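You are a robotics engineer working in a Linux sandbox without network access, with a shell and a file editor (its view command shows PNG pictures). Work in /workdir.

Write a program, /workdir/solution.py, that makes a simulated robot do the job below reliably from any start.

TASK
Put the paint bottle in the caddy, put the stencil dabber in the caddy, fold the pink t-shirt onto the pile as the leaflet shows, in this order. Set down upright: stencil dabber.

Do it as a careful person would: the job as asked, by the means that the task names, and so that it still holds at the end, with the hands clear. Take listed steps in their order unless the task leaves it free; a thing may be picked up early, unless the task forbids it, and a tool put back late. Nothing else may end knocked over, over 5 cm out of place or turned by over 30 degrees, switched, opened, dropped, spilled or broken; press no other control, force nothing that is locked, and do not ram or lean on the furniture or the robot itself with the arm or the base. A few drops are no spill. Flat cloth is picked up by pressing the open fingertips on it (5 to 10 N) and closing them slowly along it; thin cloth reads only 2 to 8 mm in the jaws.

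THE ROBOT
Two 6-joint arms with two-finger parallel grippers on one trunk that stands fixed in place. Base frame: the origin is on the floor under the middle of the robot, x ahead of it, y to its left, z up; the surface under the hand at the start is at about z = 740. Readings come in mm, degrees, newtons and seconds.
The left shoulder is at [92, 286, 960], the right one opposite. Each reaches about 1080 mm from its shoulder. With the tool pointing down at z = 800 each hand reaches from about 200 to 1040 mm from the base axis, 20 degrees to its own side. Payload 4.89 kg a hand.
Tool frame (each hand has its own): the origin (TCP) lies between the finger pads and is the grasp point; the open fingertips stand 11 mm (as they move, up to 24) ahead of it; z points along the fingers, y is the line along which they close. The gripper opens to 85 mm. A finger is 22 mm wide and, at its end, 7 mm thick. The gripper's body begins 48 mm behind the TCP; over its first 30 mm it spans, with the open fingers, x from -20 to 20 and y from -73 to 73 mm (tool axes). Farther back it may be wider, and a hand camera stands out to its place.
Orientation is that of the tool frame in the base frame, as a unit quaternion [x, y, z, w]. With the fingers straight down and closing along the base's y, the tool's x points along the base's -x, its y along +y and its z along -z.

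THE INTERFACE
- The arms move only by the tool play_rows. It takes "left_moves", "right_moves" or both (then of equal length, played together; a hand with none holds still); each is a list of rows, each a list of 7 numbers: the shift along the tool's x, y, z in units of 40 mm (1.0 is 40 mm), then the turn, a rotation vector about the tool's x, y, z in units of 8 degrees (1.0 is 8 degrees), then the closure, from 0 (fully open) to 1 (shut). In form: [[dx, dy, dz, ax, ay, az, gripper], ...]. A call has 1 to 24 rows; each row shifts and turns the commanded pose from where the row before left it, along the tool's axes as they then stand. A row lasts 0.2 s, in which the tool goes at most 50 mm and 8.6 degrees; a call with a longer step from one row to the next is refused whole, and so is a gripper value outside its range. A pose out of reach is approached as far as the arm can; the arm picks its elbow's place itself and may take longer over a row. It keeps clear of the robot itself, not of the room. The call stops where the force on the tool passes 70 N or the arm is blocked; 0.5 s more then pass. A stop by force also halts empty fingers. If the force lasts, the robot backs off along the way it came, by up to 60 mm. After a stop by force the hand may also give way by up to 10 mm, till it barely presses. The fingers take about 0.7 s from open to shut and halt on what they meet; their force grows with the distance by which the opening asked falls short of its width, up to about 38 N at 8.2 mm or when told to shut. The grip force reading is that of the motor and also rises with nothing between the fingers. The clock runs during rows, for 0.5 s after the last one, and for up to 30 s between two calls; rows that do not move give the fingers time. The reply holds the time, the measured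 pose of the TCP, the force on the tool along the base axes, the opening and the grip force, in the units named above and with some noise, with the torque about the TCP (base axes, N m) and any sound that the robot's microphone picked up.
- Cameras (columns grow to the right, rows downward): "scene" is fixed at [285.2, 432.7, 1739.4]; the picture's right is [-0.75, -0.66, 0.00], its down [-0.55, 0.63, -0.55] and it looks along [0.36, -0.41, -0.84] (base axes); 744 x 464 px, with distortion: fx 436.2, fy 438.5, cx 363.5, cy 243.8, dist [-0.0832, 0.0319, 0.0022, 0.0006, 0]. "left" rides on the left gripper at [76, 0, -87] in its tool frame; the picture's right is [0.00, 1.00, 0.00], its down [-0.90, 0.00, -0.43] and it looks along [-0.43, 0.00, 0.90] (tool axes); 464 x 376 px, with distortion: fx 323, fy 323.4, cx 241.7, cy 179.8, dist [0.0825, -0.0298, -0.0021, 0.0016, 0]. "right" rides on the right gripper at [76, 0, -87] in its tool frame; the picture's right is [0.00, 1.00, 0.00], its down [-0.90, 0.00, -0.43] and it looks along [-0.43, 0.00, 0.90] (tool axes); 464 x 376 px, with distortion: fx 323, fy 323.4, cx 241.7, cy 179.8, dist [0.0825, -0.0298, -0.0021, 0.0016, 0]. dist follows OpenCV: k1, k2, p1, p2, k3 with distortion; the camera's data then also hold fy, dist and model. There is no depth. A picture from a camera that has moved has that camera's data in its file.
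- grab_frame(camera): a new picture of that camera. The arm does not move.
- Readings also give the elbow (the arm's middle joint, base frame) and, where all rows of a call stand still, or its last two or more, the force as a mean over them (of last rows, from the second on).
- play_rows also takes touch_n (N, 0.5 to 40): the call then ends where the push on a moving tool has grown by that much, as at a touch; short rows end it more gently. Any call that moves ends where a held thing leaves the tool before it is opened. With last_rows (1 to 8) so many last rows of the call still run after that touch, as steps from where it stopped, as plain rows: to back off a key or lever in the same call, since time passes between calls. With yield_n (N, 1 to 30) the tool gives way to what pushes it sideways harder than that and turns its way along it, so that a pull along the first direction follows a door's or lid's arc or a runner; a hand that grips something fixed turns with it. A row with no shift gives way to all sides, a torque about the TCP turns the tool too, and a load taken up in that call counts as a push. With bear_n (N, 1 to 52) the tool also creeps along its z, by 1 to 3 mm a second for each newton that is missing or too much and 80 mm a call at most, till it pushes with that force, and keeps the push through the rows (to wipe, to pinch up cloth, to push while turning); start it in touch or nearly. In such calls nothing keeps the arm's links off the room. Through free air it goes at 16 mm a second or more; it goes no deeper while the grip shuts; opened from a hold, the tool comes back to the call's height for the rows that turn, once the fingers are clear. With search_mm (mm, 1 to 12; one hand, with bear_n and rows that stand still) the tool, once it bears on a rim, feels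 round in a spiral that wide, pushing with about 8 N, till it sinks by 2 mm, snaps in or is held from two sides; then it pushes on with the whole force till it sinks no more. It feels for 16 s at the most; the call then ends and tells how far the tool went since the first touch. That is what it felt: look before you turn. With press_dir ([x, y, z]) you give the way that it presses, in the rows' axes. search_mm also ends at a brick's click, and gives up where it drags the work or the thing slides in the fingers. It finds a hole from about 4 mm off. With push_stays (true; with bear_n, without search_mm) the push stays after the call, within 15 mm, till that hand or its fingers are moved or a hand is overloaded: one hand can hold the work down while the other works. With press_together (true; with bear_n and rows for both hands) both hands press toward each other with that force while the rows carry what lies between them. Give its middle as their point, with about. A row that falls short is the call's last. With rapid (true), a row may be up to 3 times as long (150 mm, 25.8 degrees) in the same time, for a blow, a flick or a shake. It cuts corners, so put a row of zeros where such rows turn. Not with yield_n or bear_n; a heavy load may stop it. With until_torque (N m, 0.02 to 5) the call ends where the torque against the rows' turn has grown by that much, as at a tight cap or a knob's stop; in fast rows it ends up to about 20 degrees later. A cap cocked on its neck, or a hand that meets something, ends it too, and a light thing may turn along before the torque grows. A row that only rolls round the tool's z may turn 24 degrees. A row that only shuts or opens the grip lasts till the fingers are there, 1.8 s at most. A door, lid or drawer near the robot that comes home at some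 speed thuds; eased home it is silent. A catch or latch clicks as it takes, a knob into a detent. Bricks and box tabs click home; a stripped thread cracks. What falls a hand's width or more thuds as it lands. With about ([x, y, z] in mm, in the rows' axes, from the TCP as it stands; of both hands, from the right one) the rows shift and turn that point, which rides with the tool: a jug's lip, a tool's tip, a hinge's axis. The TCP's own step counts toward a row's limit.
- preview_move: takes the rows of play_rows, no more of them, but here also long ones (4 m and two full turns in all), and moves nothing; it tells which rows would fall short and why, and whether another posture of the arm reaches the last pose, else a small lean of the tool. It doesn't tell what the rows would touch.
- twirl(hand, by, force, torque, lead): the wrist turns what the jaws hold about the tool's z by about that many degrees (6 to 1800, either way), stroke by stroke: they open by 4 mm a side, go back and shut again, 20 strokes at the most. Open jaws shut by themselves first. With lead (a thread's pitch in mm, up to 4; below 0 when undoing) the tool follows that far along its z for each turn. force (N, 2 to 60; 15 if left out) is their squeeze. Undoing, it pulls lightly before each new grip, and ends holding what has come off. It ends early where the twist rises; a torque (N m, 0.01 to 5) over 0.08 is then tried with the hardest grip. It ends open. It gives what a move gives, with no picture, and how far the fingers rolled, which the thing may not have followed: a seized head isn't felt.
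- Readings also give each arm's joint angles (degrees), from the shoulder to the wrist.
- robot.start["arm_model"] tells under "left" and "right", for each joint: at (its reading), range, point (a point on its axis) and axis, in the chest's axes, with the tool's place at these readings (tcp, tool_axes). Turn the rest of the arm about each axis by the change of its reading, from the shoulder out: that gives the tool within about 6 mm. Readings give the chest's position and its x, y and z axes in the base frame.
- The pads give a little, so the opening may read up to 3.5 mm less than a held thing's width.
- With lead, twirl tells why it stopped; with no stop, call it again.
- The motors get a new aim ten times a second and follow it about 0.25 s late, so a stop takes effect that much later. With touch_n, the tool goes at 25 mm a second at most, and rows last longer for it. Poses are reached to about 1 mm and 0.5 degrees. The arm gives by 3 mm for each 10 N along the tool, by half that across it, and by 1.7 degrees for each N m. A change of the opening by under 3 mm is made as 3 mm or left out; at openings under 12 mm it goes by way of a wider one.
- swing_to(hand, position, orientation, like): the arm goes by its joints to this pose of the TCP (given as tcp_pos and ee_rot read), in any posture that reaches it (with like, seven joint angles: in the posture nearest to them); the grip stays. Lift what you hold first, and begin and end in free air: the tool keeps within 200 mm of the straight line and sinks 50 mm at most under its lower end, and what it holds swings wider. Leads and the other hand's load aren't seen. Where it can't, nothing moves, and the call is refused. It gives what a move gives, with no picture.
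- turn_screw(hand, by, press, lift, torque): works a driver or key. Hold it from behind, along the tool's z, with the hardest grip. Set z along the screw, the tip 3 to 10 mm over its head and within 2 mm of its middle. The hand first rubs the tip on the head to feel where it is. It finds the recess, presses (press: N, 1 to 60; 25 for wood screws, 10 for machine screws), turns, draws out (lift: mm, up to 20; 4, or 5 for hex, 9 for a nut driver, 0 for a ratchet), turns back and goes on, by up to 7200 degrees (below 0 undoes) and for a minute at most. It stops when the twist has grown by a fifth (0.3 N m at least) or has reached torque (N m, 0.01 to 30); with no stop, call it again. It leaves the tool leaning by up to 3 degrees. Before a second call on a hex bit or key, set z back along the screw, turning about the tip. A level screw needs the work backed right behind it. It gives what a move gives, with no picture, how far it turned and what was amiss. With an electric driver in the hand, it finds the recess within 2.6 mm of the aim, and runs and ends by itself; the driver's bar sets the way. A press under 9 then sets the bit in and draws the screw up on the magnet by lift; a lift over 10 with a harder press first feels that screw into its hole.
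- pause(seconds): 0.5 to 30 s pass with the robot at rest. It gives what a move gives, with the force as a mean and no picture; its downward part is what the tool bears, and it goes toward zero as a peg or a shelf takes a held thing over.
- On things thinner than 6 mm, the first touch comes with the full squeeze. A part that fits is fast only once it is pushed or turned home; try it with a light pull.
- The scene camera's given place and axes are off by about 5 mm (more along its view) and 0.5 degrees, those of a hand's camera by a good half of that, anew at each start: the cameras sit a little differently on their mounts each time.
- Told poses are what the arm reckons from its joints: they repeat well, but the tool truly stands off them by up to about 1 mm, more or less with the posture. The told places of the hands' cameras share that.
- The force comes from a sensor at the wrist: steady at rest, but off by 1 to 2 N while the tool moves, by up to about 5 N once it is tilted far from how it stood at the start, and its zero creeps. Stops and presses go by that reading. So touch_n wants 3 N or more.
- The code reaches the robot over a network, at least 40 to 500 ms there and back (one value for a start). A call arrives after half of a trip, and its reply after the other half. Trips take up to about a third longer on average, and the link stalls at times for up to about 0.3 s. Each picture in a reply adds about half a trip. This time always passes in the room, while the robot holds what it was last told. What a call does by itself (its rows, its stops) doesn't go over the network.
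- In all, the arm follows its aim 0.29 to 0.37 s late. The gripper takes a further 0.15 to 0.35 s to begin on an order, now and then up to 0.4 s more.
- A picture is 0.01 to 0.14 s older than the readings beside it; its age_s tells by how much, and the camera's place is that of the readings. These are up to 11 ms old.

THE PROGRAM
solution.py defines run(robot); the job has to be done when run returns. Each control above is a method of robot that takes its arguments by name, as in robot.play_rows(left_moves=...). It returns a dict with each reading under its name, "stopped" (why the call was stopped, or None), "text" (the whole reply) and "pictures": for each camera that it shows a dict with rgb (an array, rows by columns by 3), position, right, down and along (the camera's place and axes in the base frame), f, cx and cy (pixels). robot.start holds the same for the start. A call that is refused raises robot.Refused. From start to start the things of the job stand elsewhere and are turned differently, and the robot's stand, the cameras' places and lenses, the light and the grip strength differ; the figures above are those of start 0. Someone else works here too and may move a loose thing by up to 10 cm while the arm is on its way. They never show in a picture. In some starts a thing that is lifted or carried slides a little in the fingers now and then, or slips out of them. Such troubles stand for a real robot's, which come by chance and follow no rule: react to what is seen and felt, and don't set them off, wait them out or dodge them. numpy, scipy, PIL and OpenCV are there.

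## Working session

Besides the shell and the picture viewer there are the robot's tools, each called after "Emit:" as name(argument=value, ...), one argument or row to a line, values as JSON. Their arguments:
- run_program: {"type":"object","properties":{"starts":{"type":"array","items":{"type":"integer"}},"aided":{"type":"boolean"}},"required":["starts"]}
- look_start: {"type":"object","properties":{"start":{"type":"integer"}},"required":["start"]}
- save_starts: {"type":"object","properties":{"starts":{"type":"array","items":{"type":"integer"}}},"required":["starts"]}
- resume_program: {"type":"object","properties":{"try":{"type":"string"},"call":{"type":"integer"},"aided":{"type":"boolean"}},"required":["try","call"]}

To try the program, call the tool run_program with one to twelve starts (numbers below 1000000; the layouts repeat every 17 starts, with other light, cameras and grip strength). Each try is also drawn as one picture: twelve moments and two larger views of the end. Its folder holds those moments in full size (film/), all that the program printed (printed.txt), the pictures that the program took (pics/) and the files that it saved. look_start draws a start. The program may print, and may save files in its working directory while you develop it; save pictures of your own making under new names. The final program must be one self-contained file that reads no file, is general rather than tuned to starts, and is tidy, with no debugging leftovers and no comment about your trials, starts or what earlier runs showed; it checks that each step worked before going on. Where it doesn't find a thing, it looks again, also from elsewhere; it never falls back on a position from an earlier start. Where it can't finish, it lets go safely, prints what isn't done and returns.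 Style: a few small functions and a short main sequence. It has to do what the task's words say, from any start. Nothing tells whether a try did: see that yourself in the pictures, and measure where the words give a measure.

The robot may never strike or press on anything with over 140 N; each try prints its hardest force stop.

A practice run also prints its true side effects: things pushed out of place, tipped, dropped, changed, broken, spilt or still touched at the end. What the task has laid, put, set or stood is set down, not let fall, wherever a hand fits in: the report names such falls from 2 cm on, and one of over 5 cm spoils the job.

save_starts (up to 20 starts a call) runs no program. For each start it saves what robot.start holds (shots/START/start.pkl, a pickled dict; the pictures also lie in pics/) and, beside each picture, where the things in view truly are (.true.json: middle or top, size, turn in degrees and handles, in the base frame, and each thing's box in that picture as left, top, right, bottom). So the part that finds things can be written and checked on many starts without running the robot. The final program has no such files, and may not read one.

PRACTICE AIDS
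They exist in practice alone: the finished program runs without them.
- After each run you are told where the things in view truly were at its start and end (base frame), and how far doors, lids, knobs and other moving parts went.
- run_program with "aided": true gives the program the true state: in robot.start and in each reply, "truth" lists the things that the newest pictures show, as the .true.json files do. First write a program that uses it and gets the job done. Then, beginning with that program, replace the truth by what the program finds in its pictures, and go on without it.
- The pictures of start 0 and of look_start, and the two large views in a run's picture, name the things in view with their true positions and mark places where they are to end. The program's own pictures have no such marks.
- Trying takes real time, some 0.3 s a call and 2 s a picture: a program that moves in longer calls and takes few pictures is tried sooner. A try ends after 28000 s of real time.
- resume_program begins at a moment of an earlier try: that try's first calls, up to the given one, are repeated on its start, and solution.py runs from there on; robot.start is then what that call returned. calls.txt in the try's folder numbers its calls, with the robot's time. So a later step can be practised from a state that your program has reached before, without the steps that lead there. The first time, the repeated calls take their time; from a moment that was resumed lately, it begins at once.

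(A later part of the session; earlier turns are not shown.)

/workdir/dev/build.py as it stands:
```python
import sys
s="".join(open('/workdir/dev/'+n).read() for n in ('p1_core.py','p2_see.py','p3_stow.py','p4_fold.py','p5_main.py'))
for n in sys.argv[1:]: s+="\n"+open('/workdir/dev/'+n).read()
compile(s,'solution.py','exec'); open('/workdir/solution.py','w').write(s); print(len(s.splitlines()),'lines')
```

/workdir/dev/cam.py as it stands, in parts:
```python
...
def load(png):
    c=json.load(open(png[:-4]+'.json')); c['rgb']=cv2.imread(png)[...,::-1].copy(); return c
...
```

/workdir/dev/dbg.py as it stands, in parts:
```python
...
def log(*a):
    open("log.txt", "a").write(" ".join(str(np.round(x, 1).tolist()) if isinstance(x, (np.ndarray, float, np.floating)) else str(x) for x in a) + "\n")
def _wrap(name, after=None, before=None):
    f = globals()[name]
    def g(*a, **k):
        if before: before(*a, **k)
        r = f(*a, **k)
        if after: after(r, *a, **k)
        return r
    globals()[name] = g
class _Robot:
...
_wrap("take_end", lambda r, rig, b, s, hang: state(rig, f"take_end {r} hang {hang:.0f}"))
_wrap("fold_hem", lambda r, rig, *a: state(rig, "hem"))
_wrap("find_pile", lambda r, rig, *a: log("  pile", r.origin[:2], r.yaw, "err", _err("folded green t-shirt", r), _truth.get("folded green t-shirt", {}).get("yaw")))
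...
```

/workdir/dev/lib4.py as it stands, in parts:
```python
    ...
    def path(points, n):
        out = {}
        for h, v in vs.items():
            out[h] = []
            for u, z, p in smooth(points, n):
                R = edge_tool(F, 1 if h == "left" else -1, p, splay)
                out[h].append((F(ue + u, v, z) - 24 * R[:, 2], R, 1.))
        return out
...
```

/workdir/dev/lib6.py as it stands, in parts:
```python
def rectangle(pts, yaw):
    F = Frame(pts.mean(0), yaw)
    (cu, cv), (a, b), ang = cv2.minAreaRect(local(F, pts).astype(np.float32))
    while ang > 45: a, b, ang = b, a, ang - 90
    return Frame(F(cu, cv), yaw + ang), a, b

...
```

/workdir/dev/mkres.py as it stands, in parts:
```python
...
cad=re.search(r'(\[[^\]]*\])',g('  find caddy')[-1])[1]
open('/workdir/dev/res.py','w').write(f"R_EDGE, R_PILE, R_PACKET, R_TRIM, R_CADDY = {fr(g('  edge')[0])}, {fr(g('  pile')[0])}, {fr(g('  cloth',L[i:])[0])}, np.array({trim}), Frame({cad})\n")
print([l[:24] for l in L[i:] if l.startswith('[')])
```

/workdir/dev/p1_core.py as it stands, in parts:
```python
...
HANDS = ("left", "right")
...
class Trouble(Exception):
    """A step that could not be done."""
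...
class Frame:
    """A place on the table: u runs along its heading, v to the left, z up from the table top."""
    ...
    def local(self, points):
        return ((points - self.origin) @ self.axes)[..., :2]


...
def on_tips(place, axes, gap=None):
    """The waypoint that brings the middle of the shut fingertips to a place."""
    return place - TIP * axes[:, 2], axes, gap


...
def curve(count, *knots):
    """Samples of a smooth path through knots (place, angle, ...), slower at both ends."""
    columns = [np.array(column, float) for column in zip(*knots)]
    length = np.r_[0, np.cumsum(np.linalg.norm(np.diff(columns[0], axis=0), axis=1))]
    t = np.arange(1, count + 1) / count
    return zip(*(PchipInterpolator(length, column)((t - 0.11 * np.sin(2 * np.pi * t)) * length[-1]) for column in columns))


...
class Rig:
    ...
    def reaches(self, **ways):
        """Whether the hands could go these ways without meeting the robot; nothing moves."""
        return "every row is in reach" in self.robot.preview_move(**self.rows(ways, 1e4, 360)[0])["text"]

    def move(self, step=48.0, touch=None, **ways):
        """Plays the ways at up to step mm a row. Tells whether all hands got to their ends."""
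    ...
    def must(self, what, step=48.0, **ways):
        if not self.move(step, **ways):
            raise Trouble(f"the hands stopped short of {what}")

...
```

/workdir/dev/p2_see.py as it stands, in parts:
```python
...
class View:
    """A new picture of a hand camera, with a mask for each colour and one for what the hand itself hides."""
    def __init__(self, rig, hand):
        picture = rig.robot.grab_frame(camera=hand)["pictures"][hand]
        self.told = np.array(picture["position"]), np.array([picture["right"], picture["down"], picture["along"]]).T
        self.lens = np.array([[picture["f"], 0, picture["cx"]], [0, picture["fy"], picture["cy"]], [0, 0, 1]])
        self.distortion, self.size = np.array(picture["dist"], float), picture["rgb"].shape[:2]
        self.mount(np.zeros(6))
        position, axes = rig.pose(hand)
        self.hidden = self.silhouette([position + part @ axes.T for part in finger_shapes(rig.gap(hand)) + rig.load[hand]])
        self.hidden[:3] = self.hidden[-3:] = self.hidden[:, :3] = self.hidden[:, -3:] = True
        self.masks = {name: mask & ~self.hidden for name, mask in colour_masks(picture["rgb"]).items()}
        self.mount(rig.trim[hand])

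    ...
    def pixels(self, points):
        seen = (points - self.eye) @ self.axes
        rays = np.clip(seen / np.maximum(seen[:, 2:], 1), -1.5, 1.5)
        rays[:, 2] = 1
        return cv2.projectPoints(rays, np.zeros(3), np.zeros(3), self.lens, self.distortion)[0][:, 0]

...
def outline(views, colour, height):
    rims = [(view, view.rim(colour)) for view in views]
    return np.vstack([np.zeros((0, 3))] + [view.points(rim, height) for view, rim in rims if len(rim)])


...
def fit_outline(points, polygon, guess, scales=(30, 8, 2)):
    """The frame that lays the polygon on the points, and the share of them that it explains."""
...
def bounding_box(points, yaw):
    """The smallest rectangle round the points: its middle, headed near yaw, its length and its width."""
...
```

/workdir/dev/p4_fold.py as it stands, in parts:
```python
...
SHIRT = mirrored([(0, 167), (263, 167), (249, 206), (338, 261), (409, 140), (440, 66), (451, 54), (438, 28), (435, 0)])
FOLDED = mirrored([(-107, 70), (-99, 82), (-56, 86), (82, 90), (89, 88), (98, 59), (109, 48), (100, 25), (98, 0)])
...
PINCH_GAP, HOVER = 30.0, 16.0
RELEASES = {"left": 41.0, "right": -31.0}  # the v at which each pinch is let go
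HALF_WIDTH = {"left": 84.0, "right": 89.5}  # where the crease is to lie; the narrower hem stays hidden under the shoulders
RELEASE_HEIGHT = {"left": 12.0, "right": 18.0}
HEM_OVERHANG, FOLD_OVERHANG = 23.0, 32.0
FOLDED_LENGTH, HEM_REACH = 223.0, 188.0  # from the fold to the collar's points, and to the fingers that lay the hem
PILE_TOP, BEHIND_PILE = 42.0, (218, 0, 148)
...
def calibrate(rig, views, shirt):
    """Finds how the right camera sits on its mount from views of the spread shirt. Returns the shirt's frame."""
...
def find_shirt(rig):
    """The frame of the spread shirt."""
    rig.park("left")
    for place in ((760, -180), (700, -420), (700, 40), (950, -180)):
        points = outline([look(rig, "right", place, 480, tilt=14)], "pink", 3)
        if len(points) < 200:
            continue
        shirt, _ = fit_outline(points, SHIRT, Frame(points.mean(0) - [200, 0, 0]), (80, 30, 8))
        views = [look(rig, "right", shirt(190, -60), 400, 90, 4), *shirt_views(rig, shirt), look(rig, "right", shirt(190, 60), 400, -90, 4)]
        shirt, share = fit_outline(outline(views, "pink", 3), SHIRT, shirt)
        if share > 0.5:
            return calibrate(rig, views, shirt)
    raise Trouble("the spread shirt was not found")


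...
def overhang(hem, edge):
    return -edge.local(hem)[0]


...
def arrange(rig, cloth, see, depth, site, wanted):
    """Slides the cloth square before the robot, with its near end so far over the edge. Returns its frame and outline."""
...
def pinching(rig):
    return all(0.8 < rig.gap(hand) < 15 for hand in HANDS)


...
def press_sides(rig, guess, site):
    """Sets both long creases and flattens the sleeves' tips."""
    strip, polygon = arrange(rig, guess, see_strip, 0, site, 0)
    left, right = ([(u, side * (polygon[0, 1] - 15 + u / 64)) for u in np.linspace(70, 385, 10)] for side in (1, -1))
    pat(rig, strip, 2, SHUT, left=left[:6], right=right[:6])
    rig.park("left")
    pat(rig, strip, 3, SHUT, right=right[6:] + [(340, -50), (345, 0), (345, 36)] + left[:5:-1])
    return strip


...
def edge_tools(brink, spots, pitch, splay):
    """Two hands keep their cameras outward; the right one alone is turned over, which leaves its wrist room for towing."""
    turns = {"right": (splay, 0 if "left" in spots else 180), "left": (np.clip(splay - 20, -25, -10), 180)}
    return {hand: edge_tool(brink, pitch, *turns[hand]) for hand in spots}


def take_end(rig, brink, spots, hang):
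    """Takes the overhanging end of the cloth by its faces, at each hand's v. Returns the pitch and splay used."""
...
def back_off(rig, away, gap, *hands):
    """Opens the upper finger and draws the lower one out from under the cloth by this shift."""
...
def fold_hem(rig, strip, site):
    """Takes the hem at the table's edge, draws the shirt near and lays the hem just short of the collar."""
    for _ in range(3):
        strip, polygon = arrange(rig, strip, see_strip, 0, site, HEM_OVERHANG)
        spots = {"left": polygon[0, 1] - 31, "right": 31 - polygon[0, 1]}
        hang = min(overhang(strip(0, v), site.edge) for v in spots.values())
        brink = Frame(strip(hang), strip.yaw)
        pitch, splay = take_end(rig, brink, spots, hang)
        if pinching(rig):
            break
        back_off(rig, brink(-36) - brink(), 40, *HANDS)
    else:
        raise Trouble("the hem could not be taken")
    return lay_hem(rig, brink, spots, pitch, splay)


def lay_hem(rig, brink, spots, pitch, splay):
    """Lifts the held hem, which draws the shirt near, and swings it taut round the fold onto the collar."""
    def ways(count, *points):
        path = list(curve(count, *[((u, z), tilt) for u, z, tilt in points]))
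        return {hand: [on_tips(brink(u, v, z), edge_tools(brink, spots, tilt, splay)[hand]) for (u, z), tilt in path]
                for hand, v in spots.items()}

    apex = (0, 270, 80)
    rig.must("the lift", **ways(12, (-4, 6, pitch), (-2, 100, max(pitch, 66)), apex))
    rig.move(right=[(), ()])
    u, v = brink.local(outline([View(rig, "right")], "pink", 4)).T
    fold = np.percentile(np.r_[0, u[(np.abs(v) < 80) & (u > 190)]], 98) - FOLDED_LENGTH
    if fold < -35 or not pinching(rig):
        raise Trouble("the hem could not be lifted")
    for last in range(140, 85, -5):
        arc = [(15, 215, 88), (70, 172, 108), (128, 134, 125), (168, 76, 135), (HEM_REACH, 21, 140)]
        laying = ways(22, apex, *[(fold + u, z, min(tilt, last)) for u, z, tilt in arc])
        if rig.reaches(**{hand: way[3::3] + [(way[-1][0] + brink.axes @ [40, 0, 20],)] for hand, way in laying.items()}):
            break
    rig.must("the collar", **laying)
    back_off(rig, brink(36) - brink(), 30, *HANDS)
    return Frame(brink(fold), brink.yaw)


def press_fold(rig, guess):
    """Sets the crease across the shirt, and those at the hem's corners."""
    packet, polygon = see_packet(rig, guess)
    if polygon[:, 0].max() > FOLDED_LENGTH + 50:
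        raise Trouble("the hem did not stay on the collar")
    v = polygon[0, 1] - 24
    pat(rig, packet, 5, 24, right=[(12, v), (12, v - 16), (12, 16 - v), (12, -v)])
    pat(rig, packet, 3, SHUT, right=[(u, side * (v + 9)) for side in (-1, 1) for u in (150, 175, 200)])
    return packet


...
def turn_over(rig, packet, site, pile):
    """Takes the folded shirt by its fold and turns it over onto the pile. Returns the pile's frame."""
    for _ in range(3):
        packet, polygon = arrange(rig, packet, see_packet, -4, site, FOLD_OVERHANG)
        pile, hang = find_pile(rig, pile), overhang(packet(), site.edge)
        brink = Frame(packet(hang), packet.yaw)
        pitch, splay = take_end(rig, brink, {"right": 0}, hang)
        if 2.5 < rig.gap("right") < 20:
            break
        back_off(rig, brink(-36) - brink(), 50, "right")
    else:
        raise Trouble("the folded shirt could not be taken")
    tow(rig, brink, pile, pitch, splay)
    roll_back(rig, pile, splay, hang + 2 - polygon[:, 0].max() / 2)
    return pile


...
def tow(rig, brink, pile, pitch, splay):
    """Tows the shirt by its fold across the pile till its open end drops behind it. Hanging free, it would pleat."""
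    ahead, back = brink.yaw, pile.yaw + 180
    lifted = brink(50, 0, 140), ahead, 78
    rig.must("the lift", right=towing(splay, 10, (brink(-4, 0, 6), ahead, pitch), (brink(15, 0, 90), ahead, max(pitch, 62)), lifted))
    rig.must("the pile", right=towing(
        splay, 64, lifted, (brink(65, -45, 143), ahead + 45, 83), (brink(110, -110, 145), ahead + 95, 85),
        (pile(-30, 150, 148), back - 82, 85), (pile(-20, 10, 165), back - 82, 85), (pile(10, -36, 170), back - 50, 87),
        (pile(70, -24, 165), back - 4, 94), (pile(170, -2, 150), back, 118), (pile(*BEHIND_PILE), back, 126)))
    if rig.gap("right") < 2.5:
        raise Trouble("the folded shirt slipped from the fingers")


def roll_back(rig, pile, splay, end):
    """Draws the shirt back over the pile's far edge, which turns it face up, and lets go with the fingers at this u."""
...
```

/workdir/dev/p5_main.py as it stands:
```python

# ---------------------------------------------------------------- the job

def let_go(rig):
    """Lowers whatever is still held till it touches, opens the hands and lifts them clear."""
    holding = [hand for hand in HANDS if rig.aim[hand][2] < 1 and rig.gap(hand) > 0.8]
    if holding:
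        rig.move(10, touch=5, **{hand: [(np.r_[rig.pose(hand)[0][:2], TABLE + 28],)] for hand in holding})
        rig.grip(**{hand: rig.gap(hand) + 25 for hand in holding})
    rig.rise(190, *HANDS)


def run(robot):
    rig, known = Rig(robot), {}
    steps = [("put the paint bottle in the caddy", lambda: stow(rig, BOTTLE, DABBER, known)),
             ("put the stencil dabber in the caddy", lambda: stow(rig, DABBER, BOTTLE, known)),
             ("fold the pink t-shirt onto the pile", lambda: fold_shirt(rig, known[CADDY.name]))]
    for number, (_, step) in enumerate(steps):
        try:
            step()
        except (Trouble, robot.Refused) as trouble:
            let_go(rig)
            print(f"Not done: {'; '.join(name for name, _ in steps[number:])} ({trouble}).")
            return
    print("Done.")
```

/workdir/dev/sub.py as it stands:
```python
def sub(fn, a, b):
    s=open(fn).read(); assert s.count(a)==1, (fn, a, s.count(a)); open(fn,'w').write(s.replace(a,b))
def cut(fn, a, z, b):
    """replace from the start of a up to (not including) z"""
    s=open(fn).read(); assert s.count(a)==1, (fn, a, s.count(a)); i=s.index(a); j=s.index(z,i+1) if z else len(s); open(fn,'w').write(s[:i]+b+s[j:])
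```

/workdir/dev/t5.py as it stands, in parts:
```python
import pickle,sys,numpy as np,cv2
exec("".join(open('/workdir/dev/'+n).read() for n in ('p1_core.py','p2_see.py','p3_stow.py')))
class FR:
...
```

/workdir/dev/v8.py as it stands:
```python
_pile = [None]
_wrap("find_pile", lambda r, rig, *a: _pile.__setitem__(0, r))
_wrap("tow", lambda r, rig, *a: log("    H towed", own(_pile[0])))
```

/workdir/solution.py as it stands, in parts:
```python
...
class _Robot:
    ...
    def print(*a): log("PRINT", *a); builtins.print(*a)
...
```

```bash
cd /workdir/dev; python3 - <<'E'
from sub import *
f="p4_fold.py"
sub(f,'RELEASES = {"left": 41.0,','RELEASES = {"left": 33.0,')
sub(f,'HALF_WIDTH = {"left": 84.0,','HALF_WIDTH = {"left": 80.0,')
sub(f,'side * (polygon[0, 1] - 15 + u / 64))','side * (polygon[0, 1] - 18 + u / 44))')
sub(f,'''        strip, polygon = arrange(rig, strip, see_strip, 0, site, HEM_OVERHANG)
        spots = {"left": polygon[0, 1] - 31, "right": 31 - polygon[0, 1]}
        hang = min(overhang(strip(0, v), site.edge) for v in spots.values())
        brink = Frame(strip(hang), strip.yaw)
        pitch, splay = take_end(rig, brink, spots, hang)
''','''        strip, _ = arrange(rig, strip, see_strip, 0, site, HEM_OVERHANG)
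        hang = min(overhang(strip(0, v), site.edge) for v in HEM_GRIPS.values())
        brink = Frame(strip(hang), strip.yaw)
        pitch, splay = take_end(rig, brink, HEM_GRIPS, hang)
''')
sub(f,'return lay_hem(rig, brink, spots, pitch, splay)','return lay_hem(rig, brink, pitch, splay)')
sub(f,'HEM_OVERHANG, FOLD_OVERHANG = 23.0, 32.0\n','HEM_GRIPS = {"left": 60.0, "right": -60.0}\nHEM_OVERHANG, FOLD_OVERHANG = 23.0, 32.0\n')
cut(f,'def lay_hem(','def press_fold(','''def see_collar(rig, brink):
    """While the hem is held up: the u of the collar's points and the v midway between the shoulders."""
    u, v = brink.local(outline([View(rig, "right")], "pink", 4)).T
    collar = np.percentile(np.r_[0, u[(np.abs(v) < 80) & (u > 190)]], 98)
    shoulders = v[np.abs(collar - 45 - u) < 20]
    if collar < 190 or not pinching(rig):
        raise Trouble("the hem could not be lifted")
    return collar, (shoulders.min() + shoulders.max()) / 2 if len(shoulders) and 160 < np.ptp(shoulders) < 210 else 0


def lay_hem(rig, brink, pitch, splay):
    """Lifts the held hem, which draws the shirt near, and swings it taut round the fold onto the collar."""
    def ways(count, *knots):
        return {hand: [on_tips(brink(u, v + aside, z), edge_tools(brink, HEM_GRIPS, tilt, splay)[hand])
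                       for (u, aside, z), tilt in curve(count, *knots)] for hand, v in HEM_GRIPS.items()}

    apex = (0, 0, 270), 80
    rig.must("the lift", **ways(12, ((-4, 0, 6), pitch), ((-2, 0, 100), max(pitch, 66)), apex))
    rig.move(right=[(), ()])
    collar, middle = see_collar(rig, brink)
    fold, aside = collar - FOLDED_LENGTH, middle + 3  # towing will draw the hem back to the right
    for last in range(140, 85, -5):
        arc = [(15, 215, 88), (70, 172, 108), (128, 134, 125), (168, 76, 135), (HEM_REACH, 21, 140)]
        laying = ways(22, apex, *[((fold + u, aside * u / HEM_REACH, z), min(tilt, last)) for u, z, tilt in arc])
        if rig.reaches(**{hand: way[3::3] + [(way[-1][0] + brink.axes @ [40, 0, 20],)] for hand, way in laying.items()}):
            break
    rig.must("the collar", **laying)
    back_off(rig, brink(36) - brink(), 30, *HANDS)
    return Frame(brink(fold), brink.yaw)


''')
sub(f,'(pile(170, -2, 150), back, 118), (pile(*BEHIND_PILE), back, 126)))','(pile(170, -2, 150), back, 118), (pile(208, 0, 130), back, 124),\n        (pile(*BEHIND_PILE), back, 126)))')
sub(f,'splay, 64, lifted','splay, 70, lifted')
sub(f,'''        shirt, share = fit_outline(outline(views, "pink", 3), SHIRT, shirt)
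        if share > 0.5:
            return calibrate(rig, views, shirt)
''','''        points = outline(views, "pink", 3)
        if len(points) > 200:
            shirt, share = fit_outline(points, SHIRT, shirt)
            if share > 0.5:
                return calibrate(rig, views, shirt)
''')
sub("dbg.py",'''            return r
        return call''','''            if name == "play_rows" and max(np.hypot(*r[h + "_contact_force"][:2]) for h in HANDS) > 9:
                log("  !! side force call", s.n, _tag[0], r["left_contact_force"], r["right_contact_force"])
            return r
        return call''')
sub("dbg.py",'_wrap("fold_hem"','_wrap("see_collar", lambda r, *a: log("  collar", *r))\n_wrap("fold_hem"')
E
python3 build.py dbg.py v8.py
```

```text
1137 lines
```

Emit:
run_program(
  starts=[0,2,3,4,5,7,8,9,12,13,14,15],
  aided=true,
)

```text
start 0: the program ran to its end; ended at 423 s after 239 calls; force stops 0; side effects: none; picture: runs/059_start0/film.png
truly, at the start (base frame, mm): paint bottle middle [562.0, 117.0, 782.0], turned -47.0 degrees; caddy top [738.0, 243.0, 744.0], turned -56.0 degrees; stencil dabber middle [591.0, 323.0, 768.0], turned 76.0 degrees; pink t-shirt middle [752.0, -125.0, 742.0], its own corners (two of the hem, then the upper outer ends) [[526.0, -298.0, 742.0], [516.0, 35.0, 742.0], [859.0, 130.0, 743.0], [874.0, -374.0, 743.0]], the middle of its top edge [955.0, -119.0, 742.0], 100% lying open; caddy middle [738.0, 243.0, 757.0], turned -56.0 degrees
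truly, at the end (base frame, mm): paint bottle middle [762.0, 261.0, 786.0], turned -29.0 degrees; caddy top [738.0, 243.0, 744.0], turned -56.0 degrees; stencil dabber middle [710.0, 229.0, 772.0], turned 109.0 degrees; pink t-shirt middle [682.0, -562.0, 793.0], its own corners (two of the hem, then the upper outer ends) [[755.0, -486.0, 791.0], [781.0, -524.0, 791.0], [675.0, -490.0, 791.0], [742.0, -599.0, 797.0]], the middle of its top edge [786.0, -512.0, 793.0], 27% lying open; folded green t-shirt middle [691.0, -555.0, 771.0], turned -61.0 degrees; folded green t-shirt middle [694.0, -567.0, 750.0], turned -64.0 degrees
Done.

start 2: the program ran to its end; ended at 432 s after 251 calls; force stops 0; side effects: none; picture: runs/059_start2/film.png
truly, at the start (base frame, mm): paint bottle middle [561.0, 17.0, 782.0], turned -84.0 degrees; caddy top [627.0, 177.0, 744.0], turned 94.0 degrees; stencil dabber middle [796.0, 16.0, 768.0], turned -172.0 degrees; pink t-shirt middle [775.0, -293.0, 742.0], its own corners (two of the hem, then the upper outer ends) [[551.0, -469.0, 742.0], [537.0, -137.0, 742.0], [879.0, -36.0, 743.0], [901.0, -540.0, 743.0]], the middle of its top edge [978.0, -284.0, 742.0], 100% lying open; caddy middle [627.0, 177.0, 757.0], turned 94.0 degrees
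truly, at the end (base frame, mm): paint bottle middle [596.0, 175.0, 786.0], turned -70.0 degrees; caddy top [627.0, 177.0, 744.0], turned 94.0 degrees; stencil dabber middle [656.0, 180.0, 772.0], turned -165.0 degrees; pink t-shirt middle [680.0, -672.0, 793.0], its own corners (two of the hem, then the upper outer ends) [[775.0, -609.0, 795.0], [790.0, -670.0, 789.0], [694.0, -609.0, 791.0], [716.0, -728.0, 795.0]], the middle of its top edge [791.0, -649.0, 790.0], 27% lying open; caddy middle [627.0, 177.0, 757.0], turned 94.0 degrees
Done.

start 3: the program ran to its end; ended at 424 s after 250 calls; force stops 0; side effects: none; picture: runs/059_start3/film.png
truly, at the start (base frame, mm): paint bottle middle [621.0, 167.0, 782.0], turned -135.0 degrees; caddy top [819.0, 219.0, 744.0], turned -90.0 degrees; stencil dabber middle [619.0, 52.0, 768.0], turned 122.0 degrees; pink t-shirt middle [806.0, -191.0, 742.0], its own corners (two of the hem, then the upper outer ends) [[578.0, -362.0, 742.0], [571.0, -29.0, 742.0], [916.0, 64.0, 743.0], [926.0, -441.0, 743.0]], the middle of its top edge [1009.0, -187.0, 742.0], 100% lying open; caddy middle [819.0, 219.0, 757.0], turned -90.0 degrees
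truly, at the end (base frame, mm): paint bottle middle [850.0, 219.0, 786.0], turned -126.0 degrees; caddy top [819.0, 219.0, 744.0], turned -90.0 degrees; stencil dabber middle [788.0, 219.0, 772.0], turned 139.0 degrees; pink t-shirt middle [810.0, -622.0, 792.0], its own corners (two of the hem, then the upper outer ends) [[922.0, -631.0, 788.0], [902.0, -680.0, 789.0], [851.0, -567.0, 791.0], [815.0, -693.0, 795.0]], the middle of its top edge [917.0, -662.0, 786.0], 27% lying open; folded green t-shirt middle [823.0, -629.0, 771.0], turned -111.0 degrees; folded green t-shirt middle [817.0, -633.0, 750.0], turned -114.0 degrees
Done.

start 4: the program ran to its end; ended at 507 s after 254 calls; force stops 0; side effects: none; picture: runs/059_start4/film.png
truly, at the start (base frame, mm): paint bottle middle [767.0, 329.0, 782.0], turned -85.0 degrees; caddy top [941.0, 263.0, 744.0], turned -100.0 degrees; stencil dabber middle [645.0, 145.0, 768.0], turned 91.0 degrees; pink t-shirt middle [810.0, -83.0, 742.0], its own corners (two of the hem, then the upper outer ends) [[573.0, -242.0, 742.0], [585.0, 91.0, 742.0], [934.0, 165.0, 743.0], [916.0, -340.0, 743.0]], the middle of its top edge [1013.0, -90.0, 742.0], 100% lying open; caddy middle [941.0, 263.0, 757.0], turned -100.0 degrees
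truly, at the end (base frame, mm): paint bottle middle [970.0, 256.0, 786.0], turned -88.0 degrees; caddy top [941.0, 263.0, 744.0], turned -100.0 degrees; stencil dabber middle [907.0, 267.0, 772.0], turned 107.0 degrees; pink t-shirt middle [792.0, -534.0, 792.0], its own corners (two of the hem, then the upper outer ends) [[893.0, -544.0, 791.0], [894.0, -584.0, 789.0], [831.0, -473.0, 791.0], [808.0, -593.0, 794.0]], the middle of its top edge [899.0, -571.0, 789.0], 27% lying open; folded green t-shirt middle [804.0, -537.0, 771.0], turned -104.0 degrees; folded green t-shirt middle [800.0, -547.0, 750.0], turned -106.0 degrees
Done.

start 5: the program ran to its end; ended at 546 s after 258 calls; force stops 0; side effects: none; picture: runs/059_start5/film.png
truly, at the start (base frame, mm): paint bottle middle [565.0, 165.0, 782.0], turned -171.0 degrees; caddy top [704.0, 136.0, 744.0], turned 44.0 degrees; stencil dabber middle [630.0, -24.0, 768.0], turned -109.0 degrees; pink t-shirt middle [776.0, -230.0, 742.0], its own corners (two of the hem, then the upper outer ends) [[544.0, -397.0, 742.0], [545.0, -64.0, 742.0], [891.0, 22.0, 743.0], [891.0, -483.0, 743.0]], the middle of its top edge [979.0, -230.0, 742.0], 100% lying open; caddy middle [704.0, 136.0, 757.0], turned 44.0 degrees; folded green t-shirt middle [760.0, -617.0, 771.0], turned -69.0 degrees
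truly, at the end (base frame, mm): paint bottle middle [681.0, 159.0, 786.0], turned 174.0 degrees; caddy top [704.0, 136.0, 744.0], turned 44.0 degrees; stencil dabber middle [724.0, 114.0, 772.0], turned -89.0 degrees; pink t-shirt middle [748.0, -619.0, 792.0], its own corners (two of the hem, then the upper outer ends) [[836.0, -557.0, 789.0], [852.0, -599.0, 790.0], [756.0, -555.0, 791.0], [790.0, -663.0, 794.0]], the middle of its top edge [855.0, -579.0, 790.0], 27% lying open; folded green t-shirt middle [760.0, -617.0, 771.0], turned -69.0 degrees; folded green t-shirt middle [762.0, -623.0, 750.0], turned -72.0 degrees
Done.

start 7: the program ran to its end; ended at 433 s after 240 calls; force stops 0; side effects: none; picture: runs/059_start7/film.png
truly, at the start (base frame, mm): paint bottle middle [570.0, 210.0, 782.0], turned -40.0 degrees; caddy top [840.0, 239.0, 744.0], turned -105.0 degrees; stencil dabber middle [679.0, 189.0, 768.0], turned -140.0 degrees; pink t-shirt middle [754.0, -140.0, 742.0], its own corners (two of the hem, then the upper outer ends) [[530.0, -316.0, 742.0], [516.0, 17.0, 742.0], [856.0, 116.0, 744.0], [879.0, -387.0, 743.0]], the middle of its top edge [957.0, -131.0, 742.0], 100% lying open; caddy middle [840.0, 239.0, 757.0], turned -105.0 degrees
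truly, at the end (base frame, mm): paint bottle middle [868.0, 231.0, 786.0], turned -31.0 degrees; caddy top [840.0, 239.0, 744.0], turned -105.0 degrees; stencil dabber middle [808.0, 248.0, 772.0], turned -171.0 degrees; pink t-shirt middle [734.0, -525.0, 792.0], its own corners (two of the hem, then the upper outer ends) [[843.0, -502.0, 789.0], [835.0, -559.0, 794.0], [766.0, -464.0, 791.0], [756.0, -591.0, 795.0]], the middle of its top edge [847.0, -534.0, 791.0], 26% lying open; folded green t-shirt middle [743.0, -524.0, 771.0], turned -92.0 degrees; folded green t-shirt middle [742.0, -535.0, 750.0], turned -95.0 degrees
Done.

start 8: the program ran to its end; ended at 449 s after 259 calls; force stops 0; side effects: none; picture: runs/059_start8/film.png
truly, at the start (base frame, mm): paint bottle middle [735.0, 200.0, 782.0], turned -16.0 degrees; caddy top [854.0, 248.0, 744.0], turned -109.0 degrees; stencil dabber middle [746.0, 131.0, 768.0], turned 115.0 degrees; pink t-shirt middle [850.0, -121.0, 742.0], its own corners (two of the hem, then the upper outer ends) [[608.0, -271.0, 742.0], [630.0, 61.0, 742.0], [982.0, 123.0, 743.0], [947.0, -380.0, 743.0]], the middle of its top edge [1052.0, -134.0, 742.0], 100% lying open; caddy middle [854.0, 248.0, 757.0], turned -109.0 degrees
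truly, at the end (base frame, mm): paint bottle middle [880.0, 238.0, 786.0], turned -64.0 degrees; caddy top [854.0, 248.0, 744.0], turned -109.0 degrees; stencil dabber middle [823.0, 258.0, 772.0], turned -147.0 degrees; pink t-shirt middle [801.0, -582.0, 792.0], its own corners (two of the hem, then the upper outer ends) [[894.0, -520.0, 787.0], [912.0, -577.0, 789.0], [800.0, -515.0, 792.0], [849.0, -624.0, 796.0]], the middle of its top edge [907.0, -547.0, 786.0], 27% lying open; folded green t-shirt middle [810.0, -580.0, 771.0], turned -72.0 degrees; folded green t-shirt middle [812.0, -584.0, 750.0], turned -75.0 degrees
Done.

start 9: the program ran to its end; ended at 482 s after 254 calls; force stops 0; side effects: none; picture: runs/059_start9/film.png
truly, at the start (base frame, mm): paint bottle middle [610.0, 96.0, 782.0], turned -133.0 degrees; caddy top [734.0, 216.0, 744.0], turned -60.0 degrees; stencil dabber middle [546.0, 195.0, 768.0], turned -60.0 degrees; pink t-shirt middle [637.0, -120.0, 742.0], its own corners (two of the hem, then the upper outer ends) [[408.0, -290.0, 742.0], [403.0, 43.0, 742.0], [748.0, 134.0, 742.0], [755.0, -371.0, 743.0]], the middle of its top edge [840.0, -117.0, 742.0], 100% lying open; caddy middle [734.0, 216.0, 757.0], turned -60.0 degrees
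truly, at the end (base frame, mm): paint bottle middle [758.0, 234.0, 786.0], turned -179.0 degrees; caddy top [734.0, 216.0, 744.0], turned -60.0 degrees; stencil dabber middle [705.0, 203.0, 772.0], turned -55.0 degrees; pink t-shirt middle [623.0, -525.0, 792.0], its own corners (two of the hem, then the upper outer ends) [[733.0, -515.0, 788.0], [721.0, -561.0, 789.0], [665.0, -471.0, 792.0], [631.0, -591.0, 795.0]], the middle of its top edge [734.0, -555.0, 785.0], 27% lying open; folded green t-shirt middle [640.0, -522.0, 771.0], turned -100.0 degrees; folded green t-shirt middle [637.0, -535.0, 750.0], turned -103.0 degrees
Done.

start 12: the program ran to its end; ended at 526 s after 266 calls; force stops 0; side effects: none; picture: runs/059_start12/film.png
truly, at the start (base frame, mm): paint bottle middle [727.0, 120.0, 782.0], turned 29.0 degrees; caddy top [929.0, 136.0, 744.0], turned -121.0 degrees; stencil dabber middle [638.0, 185.0, 768.0], turned 38.0 degrees; pink t-shirt middle [807.0, -239.0, 742.0], its own corners (two of the hem, then the upper outer ends) [[565.0, -390.0, 742.0], [587.0, -57.0, 742.0], [938.0, 6.0, 743.0], [905.0, -498.0, 743.0]], the middle of its top edge [1009.0, -252.0, 742.0], 100% lying open
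truly, at the end (base frame, mm): paint bottle middle [955.0, 120.0, 786.0], turned 46.0 degrees; caddy top [929.0, 136.0, 744.0], turned -121.0 degrees; stencil dabber middle [903.0, 152.0, 772.0], turned 42.0 degrees; pink t-shirt middle [752.0, -676.0, 792.0], its own corners (two of the hem, then the upper outer ends) [[852.0, -692.0, 791.0], [844.0, -725.0, 791.0], [792.0, -629.0, 791.0], [766.0, -745.0, 795.0]], the middle of its top edge [859.0, -711.0, 787.0], 27% lying open; folded green t-shirt middle [761.0, -680.0, 771.0], turned -108.0 degrees; folded green t-shirt middle [757.0, -687.0, 750.0], turned -110.0 degrees
Done.

start 13: the program ran to its end; ended at 563 s after 273 calls; force stops 0; side effects: none; picture: runs/059_start13/film.png
truly, at the start (base frame, mm): paint bottle middle [736.0, 265.0, 782.0], turned 92.0 degrees; caddy top [638.0, 82.0, 744.0], turned -101.0 degrees; stencil dabber middle [507.0, 74.0, 768.0], turned 70.0 degrees; pink t-shirt middle [740.0, -184.0, 742.0], its own corners (two of the hem, then the upper outer ends) [[501.0, -339.0, 742.0], [517.0, -7.0, 742.0], [867.0, 62.0, 743.0], [842.0, -442.0, 743.0]], the middle of its top edge [943.0, -194.0, 742.0], 100% lying open; caddy middle [638.0, 82.0, 757.0], turned -101.0 degrees
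truly, at the end (base frame, mm): paint bottle middle [668.0, 77.0, 786.0], turned 75.0 degrees; caddy top [638.0, 82.0, 744.0], turned -101.0 degrees; stencil dabber middle [607.0, 89.0, 772.0], turned 50.0 degrees; pink t-shirt middle [730.0, -565.0, 792.0], its own corners (two of the hem, then the upper outer ends) [[838.0, -532.0, 787.0], [835.0, -590.0, 789.0], [758.0, -505.0, 791.0], [762.0, -623.0, 796.0]], the middle of its top edge [844.0, -566.0, 786.0], 27% lying open; folded green t-shirt middle [747.0, -562.0, 771.0], turned -86.0 degrees; folded green t-shirt middle [749.0, -569.0, 750.0], turned -89.0 degrees
Done.

start 14: the program ran to its end; ended at 519 s after 269 calls; force stops 0; side effects: none; picture: runs/059_start14/film.png
truly, at the start (base frame, mm): paint bottle middle [590.0, 193.0, 782.0], turned 23.0 degrees; caddy top [786.0, 160.0, 744.0], turned -80.0 degrees; stencil dabber middle [590.0, 97.0, 768.0], turned -157.0 degrees; pink t-shirt middle [775.0, -248.0, 742.0], its own corners (two of the hem, then the upper outer ends) [[544.0, -416.0, 742.0], [543.0, -83.0, 742.0], [889.0, 5.0, 743.0], [891.0, -500.0, 743.0]], the middle of its top edge [978.0, -247.0, 742.0], 100% lying open; caddy middle [786.0, 160.0, 757.0], turned -80.0 degrees
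truly, at the end (base frame, mm): paint bottle middle [818.0, 165.0, 786.0], turned 95.0 degrees; caddy top [786.0, 160.0, 744.0], turned -80.0 degrees; stencil dabber middle [755.0, 157.0, 772.0], turned -146.0 degrees; pink t-shirt middle [737.0, -683.0, 792.0], its own corners (two of the hem, then the upper outer ends) [[851.0, -650.0, 787.0], [844.0, -717.0, 794.0], [763.0, -621.0, 793.0], [759.0, -742.0, 796.0]], the middle of its top edge [848.0, -684.0, 788.0], 26% lying open; folded green t-shirt middle [750.0, -681.0, 771.0], turned -89.0 degrees; folded green t-shirt middle [750.0, -690.0, 750.0], turned -91.0 degrees
Done.

start 15: the program ran to its end; ended at 502 s after 271 calls; force stops 0; side effects: none; picture: runs/059_start15/film.png
truly, at the start (base frame, mm): paint bottle middle [683.0, 88.0, 782.0], turned 102.0 degrees; caddy top [881.0, 116.0, 744.0], turned -57.0 degrees; stencil dabber middle [548.0, 73.0, 768.0], turned 51.0 degrees; pink t-shirt middle [776.0, -230.0, 742.0], its own corners (two of the hem, then the upper outer ends) [[544.0, -397.0, 742.0], [545.0, -64.0, 742.0], [891.0, 22.0, 743.0], [891.0, -483.0, 743.0]], the middle of its top edge [979.0, -230.0, 742.0], 100% lying open; caddy middle [881.0, 116.0, 757.0], turned -57.0 degrees
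truly, at the end (base frame, mm): paint bottle middle [907.0, 133.0, 786.0], turned 112.0 degrees; caddy top [881.0, 116.0, 744.0], turned -57.0 degrees; stencil dabber middle [855.0, 100.0, 772.0], turned 64.0 degrees; pink t-shirt middle [713.0, -673.0, 792.0], its own corners (two of the hem, then the upper outer ends) [[819.0, -680.0, 789.0], [816.0, -729.0, 788.0], [751.0, -622.0, 792.0], [731.0, -742.0, 795.0]], the middle of its top edge [822.0, -697.0, 788.0], 27% lying open
Done.
```

```bash
cd /workdir; dev/H 059 1
```

```text
0 towed[174,41,4][154,5,2]n171 
      centre [-2,-4] yaw 1 size 229 182 range [[-117,111],[-94,88]] hem [91,29,51][95,-17,51] top 68
2 towed[143,36,1][145,-16,2]n169 
      centre [-2,-0] yaw -1 size 226 179 range [[-115,110],[-91,91]] hem [98,38,55][98,-24,49] top 69
3 towed[143,29,1][146,-12,2]n173 
      centre [-3,2] yaw 2 size 225 180 range [[-115,108],[-85,95]] hem [97,34,48][96,-19,49] top 69
4 towed[168,16,4][151,-7,2]n169 
      centre [-1,-0] yaw 0 size 226 182 range [[-114,110],[-91,89]] hem [91,14,51][101,-25,49] top 67
5 towed[163,28,2][156,-2,2]n167 
      centre [-3,-0] yaw -0 size 226 183 range [[-116,109],[-92,91]] hem [94,28,49][94,-17,50] top 68
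7 towed[149,24,2][156,-32,2]n164 
      centre [0,-2] yaw -0 size 225 181 range [[-111,112],[-93,87]] hem [102,26,49][95,-31,54] top 70
8 towed[156,26,2][150,-15,1]n173 
      centre [-0,1] yaw 1 size 226 180 range [[-112,112],[-89,92]] hem [101,31,47][101,-28,49] top 67
9 towed[169,29,3][167,-5,3]n173 
      centre [-6,-6] yaw -2 size 228 182 range [[-120,108],[-100,87]] hem [92,24,48][88,-23,49] top 69
12 towed[157,14,2][154,-12,2]n164 
      centre [-1,1] yaw 0 size 224 181 range [[-113,108],[-89,91]] hem [92,17,51][95,-17,51] top 66
13 towed[160,20,2][163,-26,2]n172 
      centre [-6,-2] yaw -4 size 224 182 range [[-120,107],[-99,89]] hem [96,23,47][88,-34,49] top 68
14 towed[152,27,2][156,-24,2]n176 
      centre [-2,-0] yaw -2 size 227 181 range [[-116,109],[-93,92]] hem [104,29,47][94,-38,54] top 68
15 towed[164,22,2][147,-8,1]n171 
      centre [-3,0] yaw 2 size 225 183 range [[-116,109],[-89,94]] hem [94,20,49][102,-28,48] top 69
```

View /tmp/m.png

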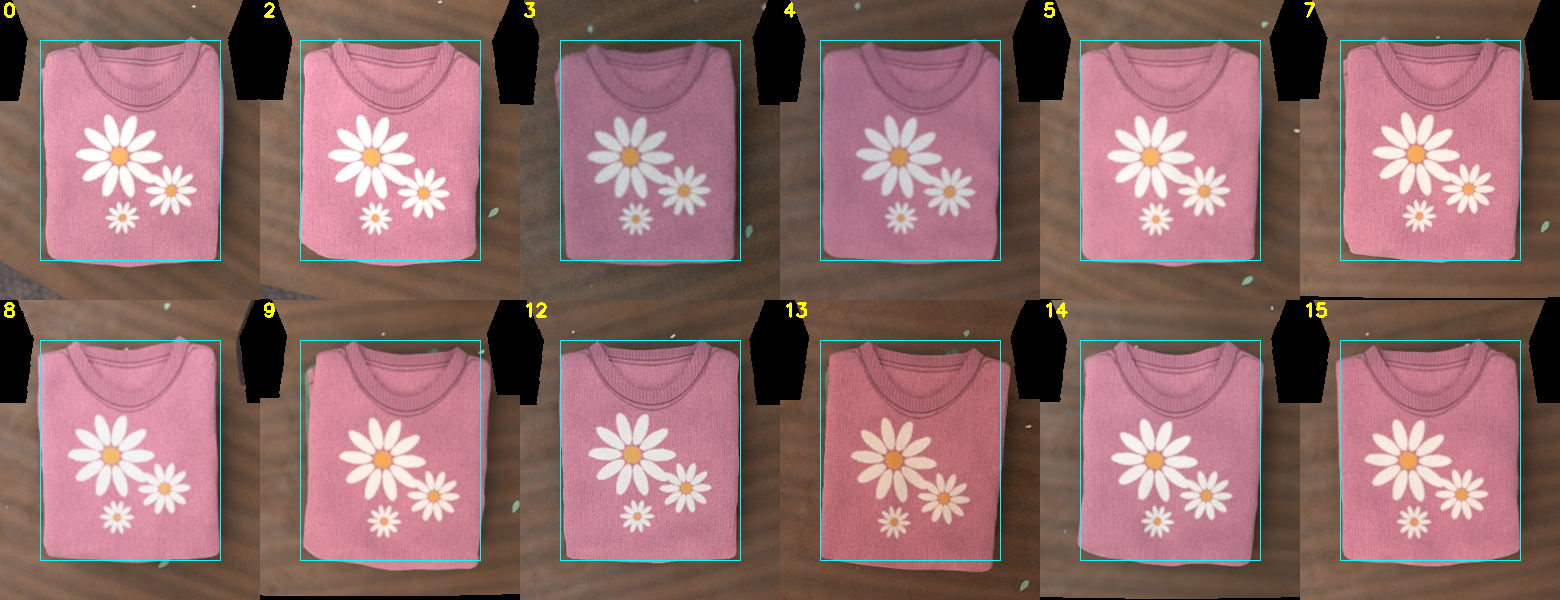

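```bash
cd /workdir/dev
grep -h "!!" ../runs/059_start*/log.txt | cut -c1-160; grep -h "collar" ../runs/059_start*/log.txt | tr '\n' ' '; echo
python3 - <<'E'
from sub import *
sub("p4_fold.py","roll_back(rig, pile, splay, hang + 2 - polygon[:, 0].max() / 2)","roll_back(rig, pile, splay, hang + 6 - polygon[:, 0].max() / 2)")
sub("p5_main.py","except (Trouble, robot.Refused) as trouble:","except Exception as trouble:")
E
python3 build.py; cp p4_fold.py p4_059.bak; python3 -m pyflakes ../solution.py 2>&1 | head; python3 - <<'E'
import ast,re
s=open('/workdir/solution.py').read(); t=ast.parse(s)
names=[n.name for n in ast.walk(t) if isinstance(n,(ast.FunctionDef,ast.ClassDef))]+[x.id for n in t.body if isinstance(n,ast.Assign) for tt in n.targets for x in ast.walk(tt) if isinstance(x,ast.Name)]+[a.asname or a.name for n in t.body if isinstance(n,(ast.Import,ast.ImportFrom)) for a in n.names]
print([n for n in names if len(re.findall(r'\b'+n+r'\b',s))<2]); print(max(map(len,s.splitlines())), sum(len(l)>130 for l in s.splitlines()))
E
cat ../runs/059_start0/pics/$(ls ../runs/059_start0/pics | tail -2 | head -1); ls ../runs/059_start0/pics | tail -8
```

```text
  collar 249.6 -4.3   collar 252.5 0.6   collar 251.6 0.4   collar 245.3 -1.4   collar 248.6 6.3   collar 248.3 5.4   collar 249.7 -1.8   collar 252.4 3.7   collar 251.9 1.7   collar 244.5 8.0   collar 247.2 0.7   collar 250.4 -3.8 
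986 lines
python3.13: No module named pyflakes
['run', '__call__']
146 11
{"position": [684.2, -560.8, 1119.1], "right": [-0.4885, 0.8726, 0.0003], "down": [0.8701, 0.4871, 0.0749], "along": [0.0652, 0.0368, -0.9972], "f": 323.0, "cx": 241.7, "cy": 179.8, "fy": 323.4, "dist": [0.0825, -0.0298, -0.0021, 0.0016, 0], "model": "radial", "age_s": 0.042}248_right.json
248_right.png
269_right.json
269_right.png
278_right.json
278_right.png
280_right.json
280_right.png
```

```bash
cd /workdir/dev; cat > F <<'E'
#!/usr/bin/env python3
# F run : offline judge of the end state from the program's own pictures
import sys,glob,json,numpy as np,cv2
sys.path.insert(0,'/workdir/dev')
exec("".join(open('/workdir/dev/'+n).read() for n in ('p1_core.py','p2_see.py','p3_stow.py','p4_fold.py')))
class FR:
    def __init__(s,f):
        s.p=json.load(open(f[:-3]+'json')); s.p['rgb']=cv2.imread(f)[...,::-1].copy(); s.robot=s; s.load={h:[] for h in HANDS}; s.trim={h:np.zeros(6) for h in HANDS}
        r,d,a=(np.array(s.p[k]) for k in ('right','down','along')); A=np.array([-0.9025*d-0.4305*a,r,-0.4305*d+0.9025*a]).T; s.P=(np.array(s.p['position'])-A@[76,0,-87],A)
    def grab_frame(s,camera): return {"pictures":{camera:s.p}}
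    def pose(s,h): return s.P
    def gap(s,h): return 85
ims=[]
for d in sorted(glob.glob(f'/workdir/runs/{sys.argv[1]}_start*'),key=lambda d:int(d.split('start')[-1])):
    s=d.split('start')[-1]; fs=sorted(glob.glob(d+'/pics/*_right.png'))
    v=View(FR(fs[-1]),'right'); g=outline([View(FR(fs[-2]),'right')],'green',PILE_TOP-8); p=outline([v],'pink',PILE_TOP+16)
    if len(g)<300 or len(p)<200: print(s,'no end view',open(d+'/printed.txt').read().strip()); continue
    pile=fit_outline(g,FOLDED,bounding_box(g,0)[0],(8,3))[0]; b,l,w=bounding_box(p,pile.yaw)
    q=pile.local(p); G=pile.local(g)
    print(s,f"L{int(s)%17} size {l:.0f}x{w:.0f} yaw {b.yaw-pile.yaw:.0f} edges off",np.round(np.r_[q.min(0)-G.min(0),q.max(0)-G.max(0)]).astype(int).tolist(),open(d+'/printed.txt').read().strip())
    U,V=np.meshgrid(np.arange(150,-150,-1.),np.arange(130,-130,-1.),indexing='ij'); P=pile.origin+np.dstack([U,V,np.full_like(U,PILE_TOP+16)])@pile.axes.T
    px=v.pixels(P.reshape(-1,3)).reshape(300,260,2).astype(np.float32); im=cv2.remap(cv2.imread(fs[-1]),px[...,0],px[...,1],cv2.INTER_CUBIC)
    cv2.rectangle(im,(40,40),(220,260),(255,255,0),1); cv2.putText(im,s,(3,16),0,0.6,(0,255,255),2); ims.append(im)
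while len(ims)%6: ims.append(ims[0]*0)
cv2.imwrite('/tmp/m.png',np.vstack([np.hstack(ims[k:k+6]) for k in range(0,len(ims),6)]))
E
chmod +x F; awk 'length>130 {print FILENAME": "FNR": "length}' p1_core.py p2_see.py p3_stow.py p4_fold.py p5_main.py
```

```text
p2_see.py: 60: 132
p3_stow.py: 36: 146
p3_stow.py: 202: 136
p4_fold.py: 56: 140
p4_fold.py: 85: 131
p4_fold.py: 111: 133
p4_fold.py: 113: 133
p4_fold.py: 120: 136
p4_fold.py: 131: 136
p4_fold.py: 275: 134
p4_fold.py: 407: 133
```

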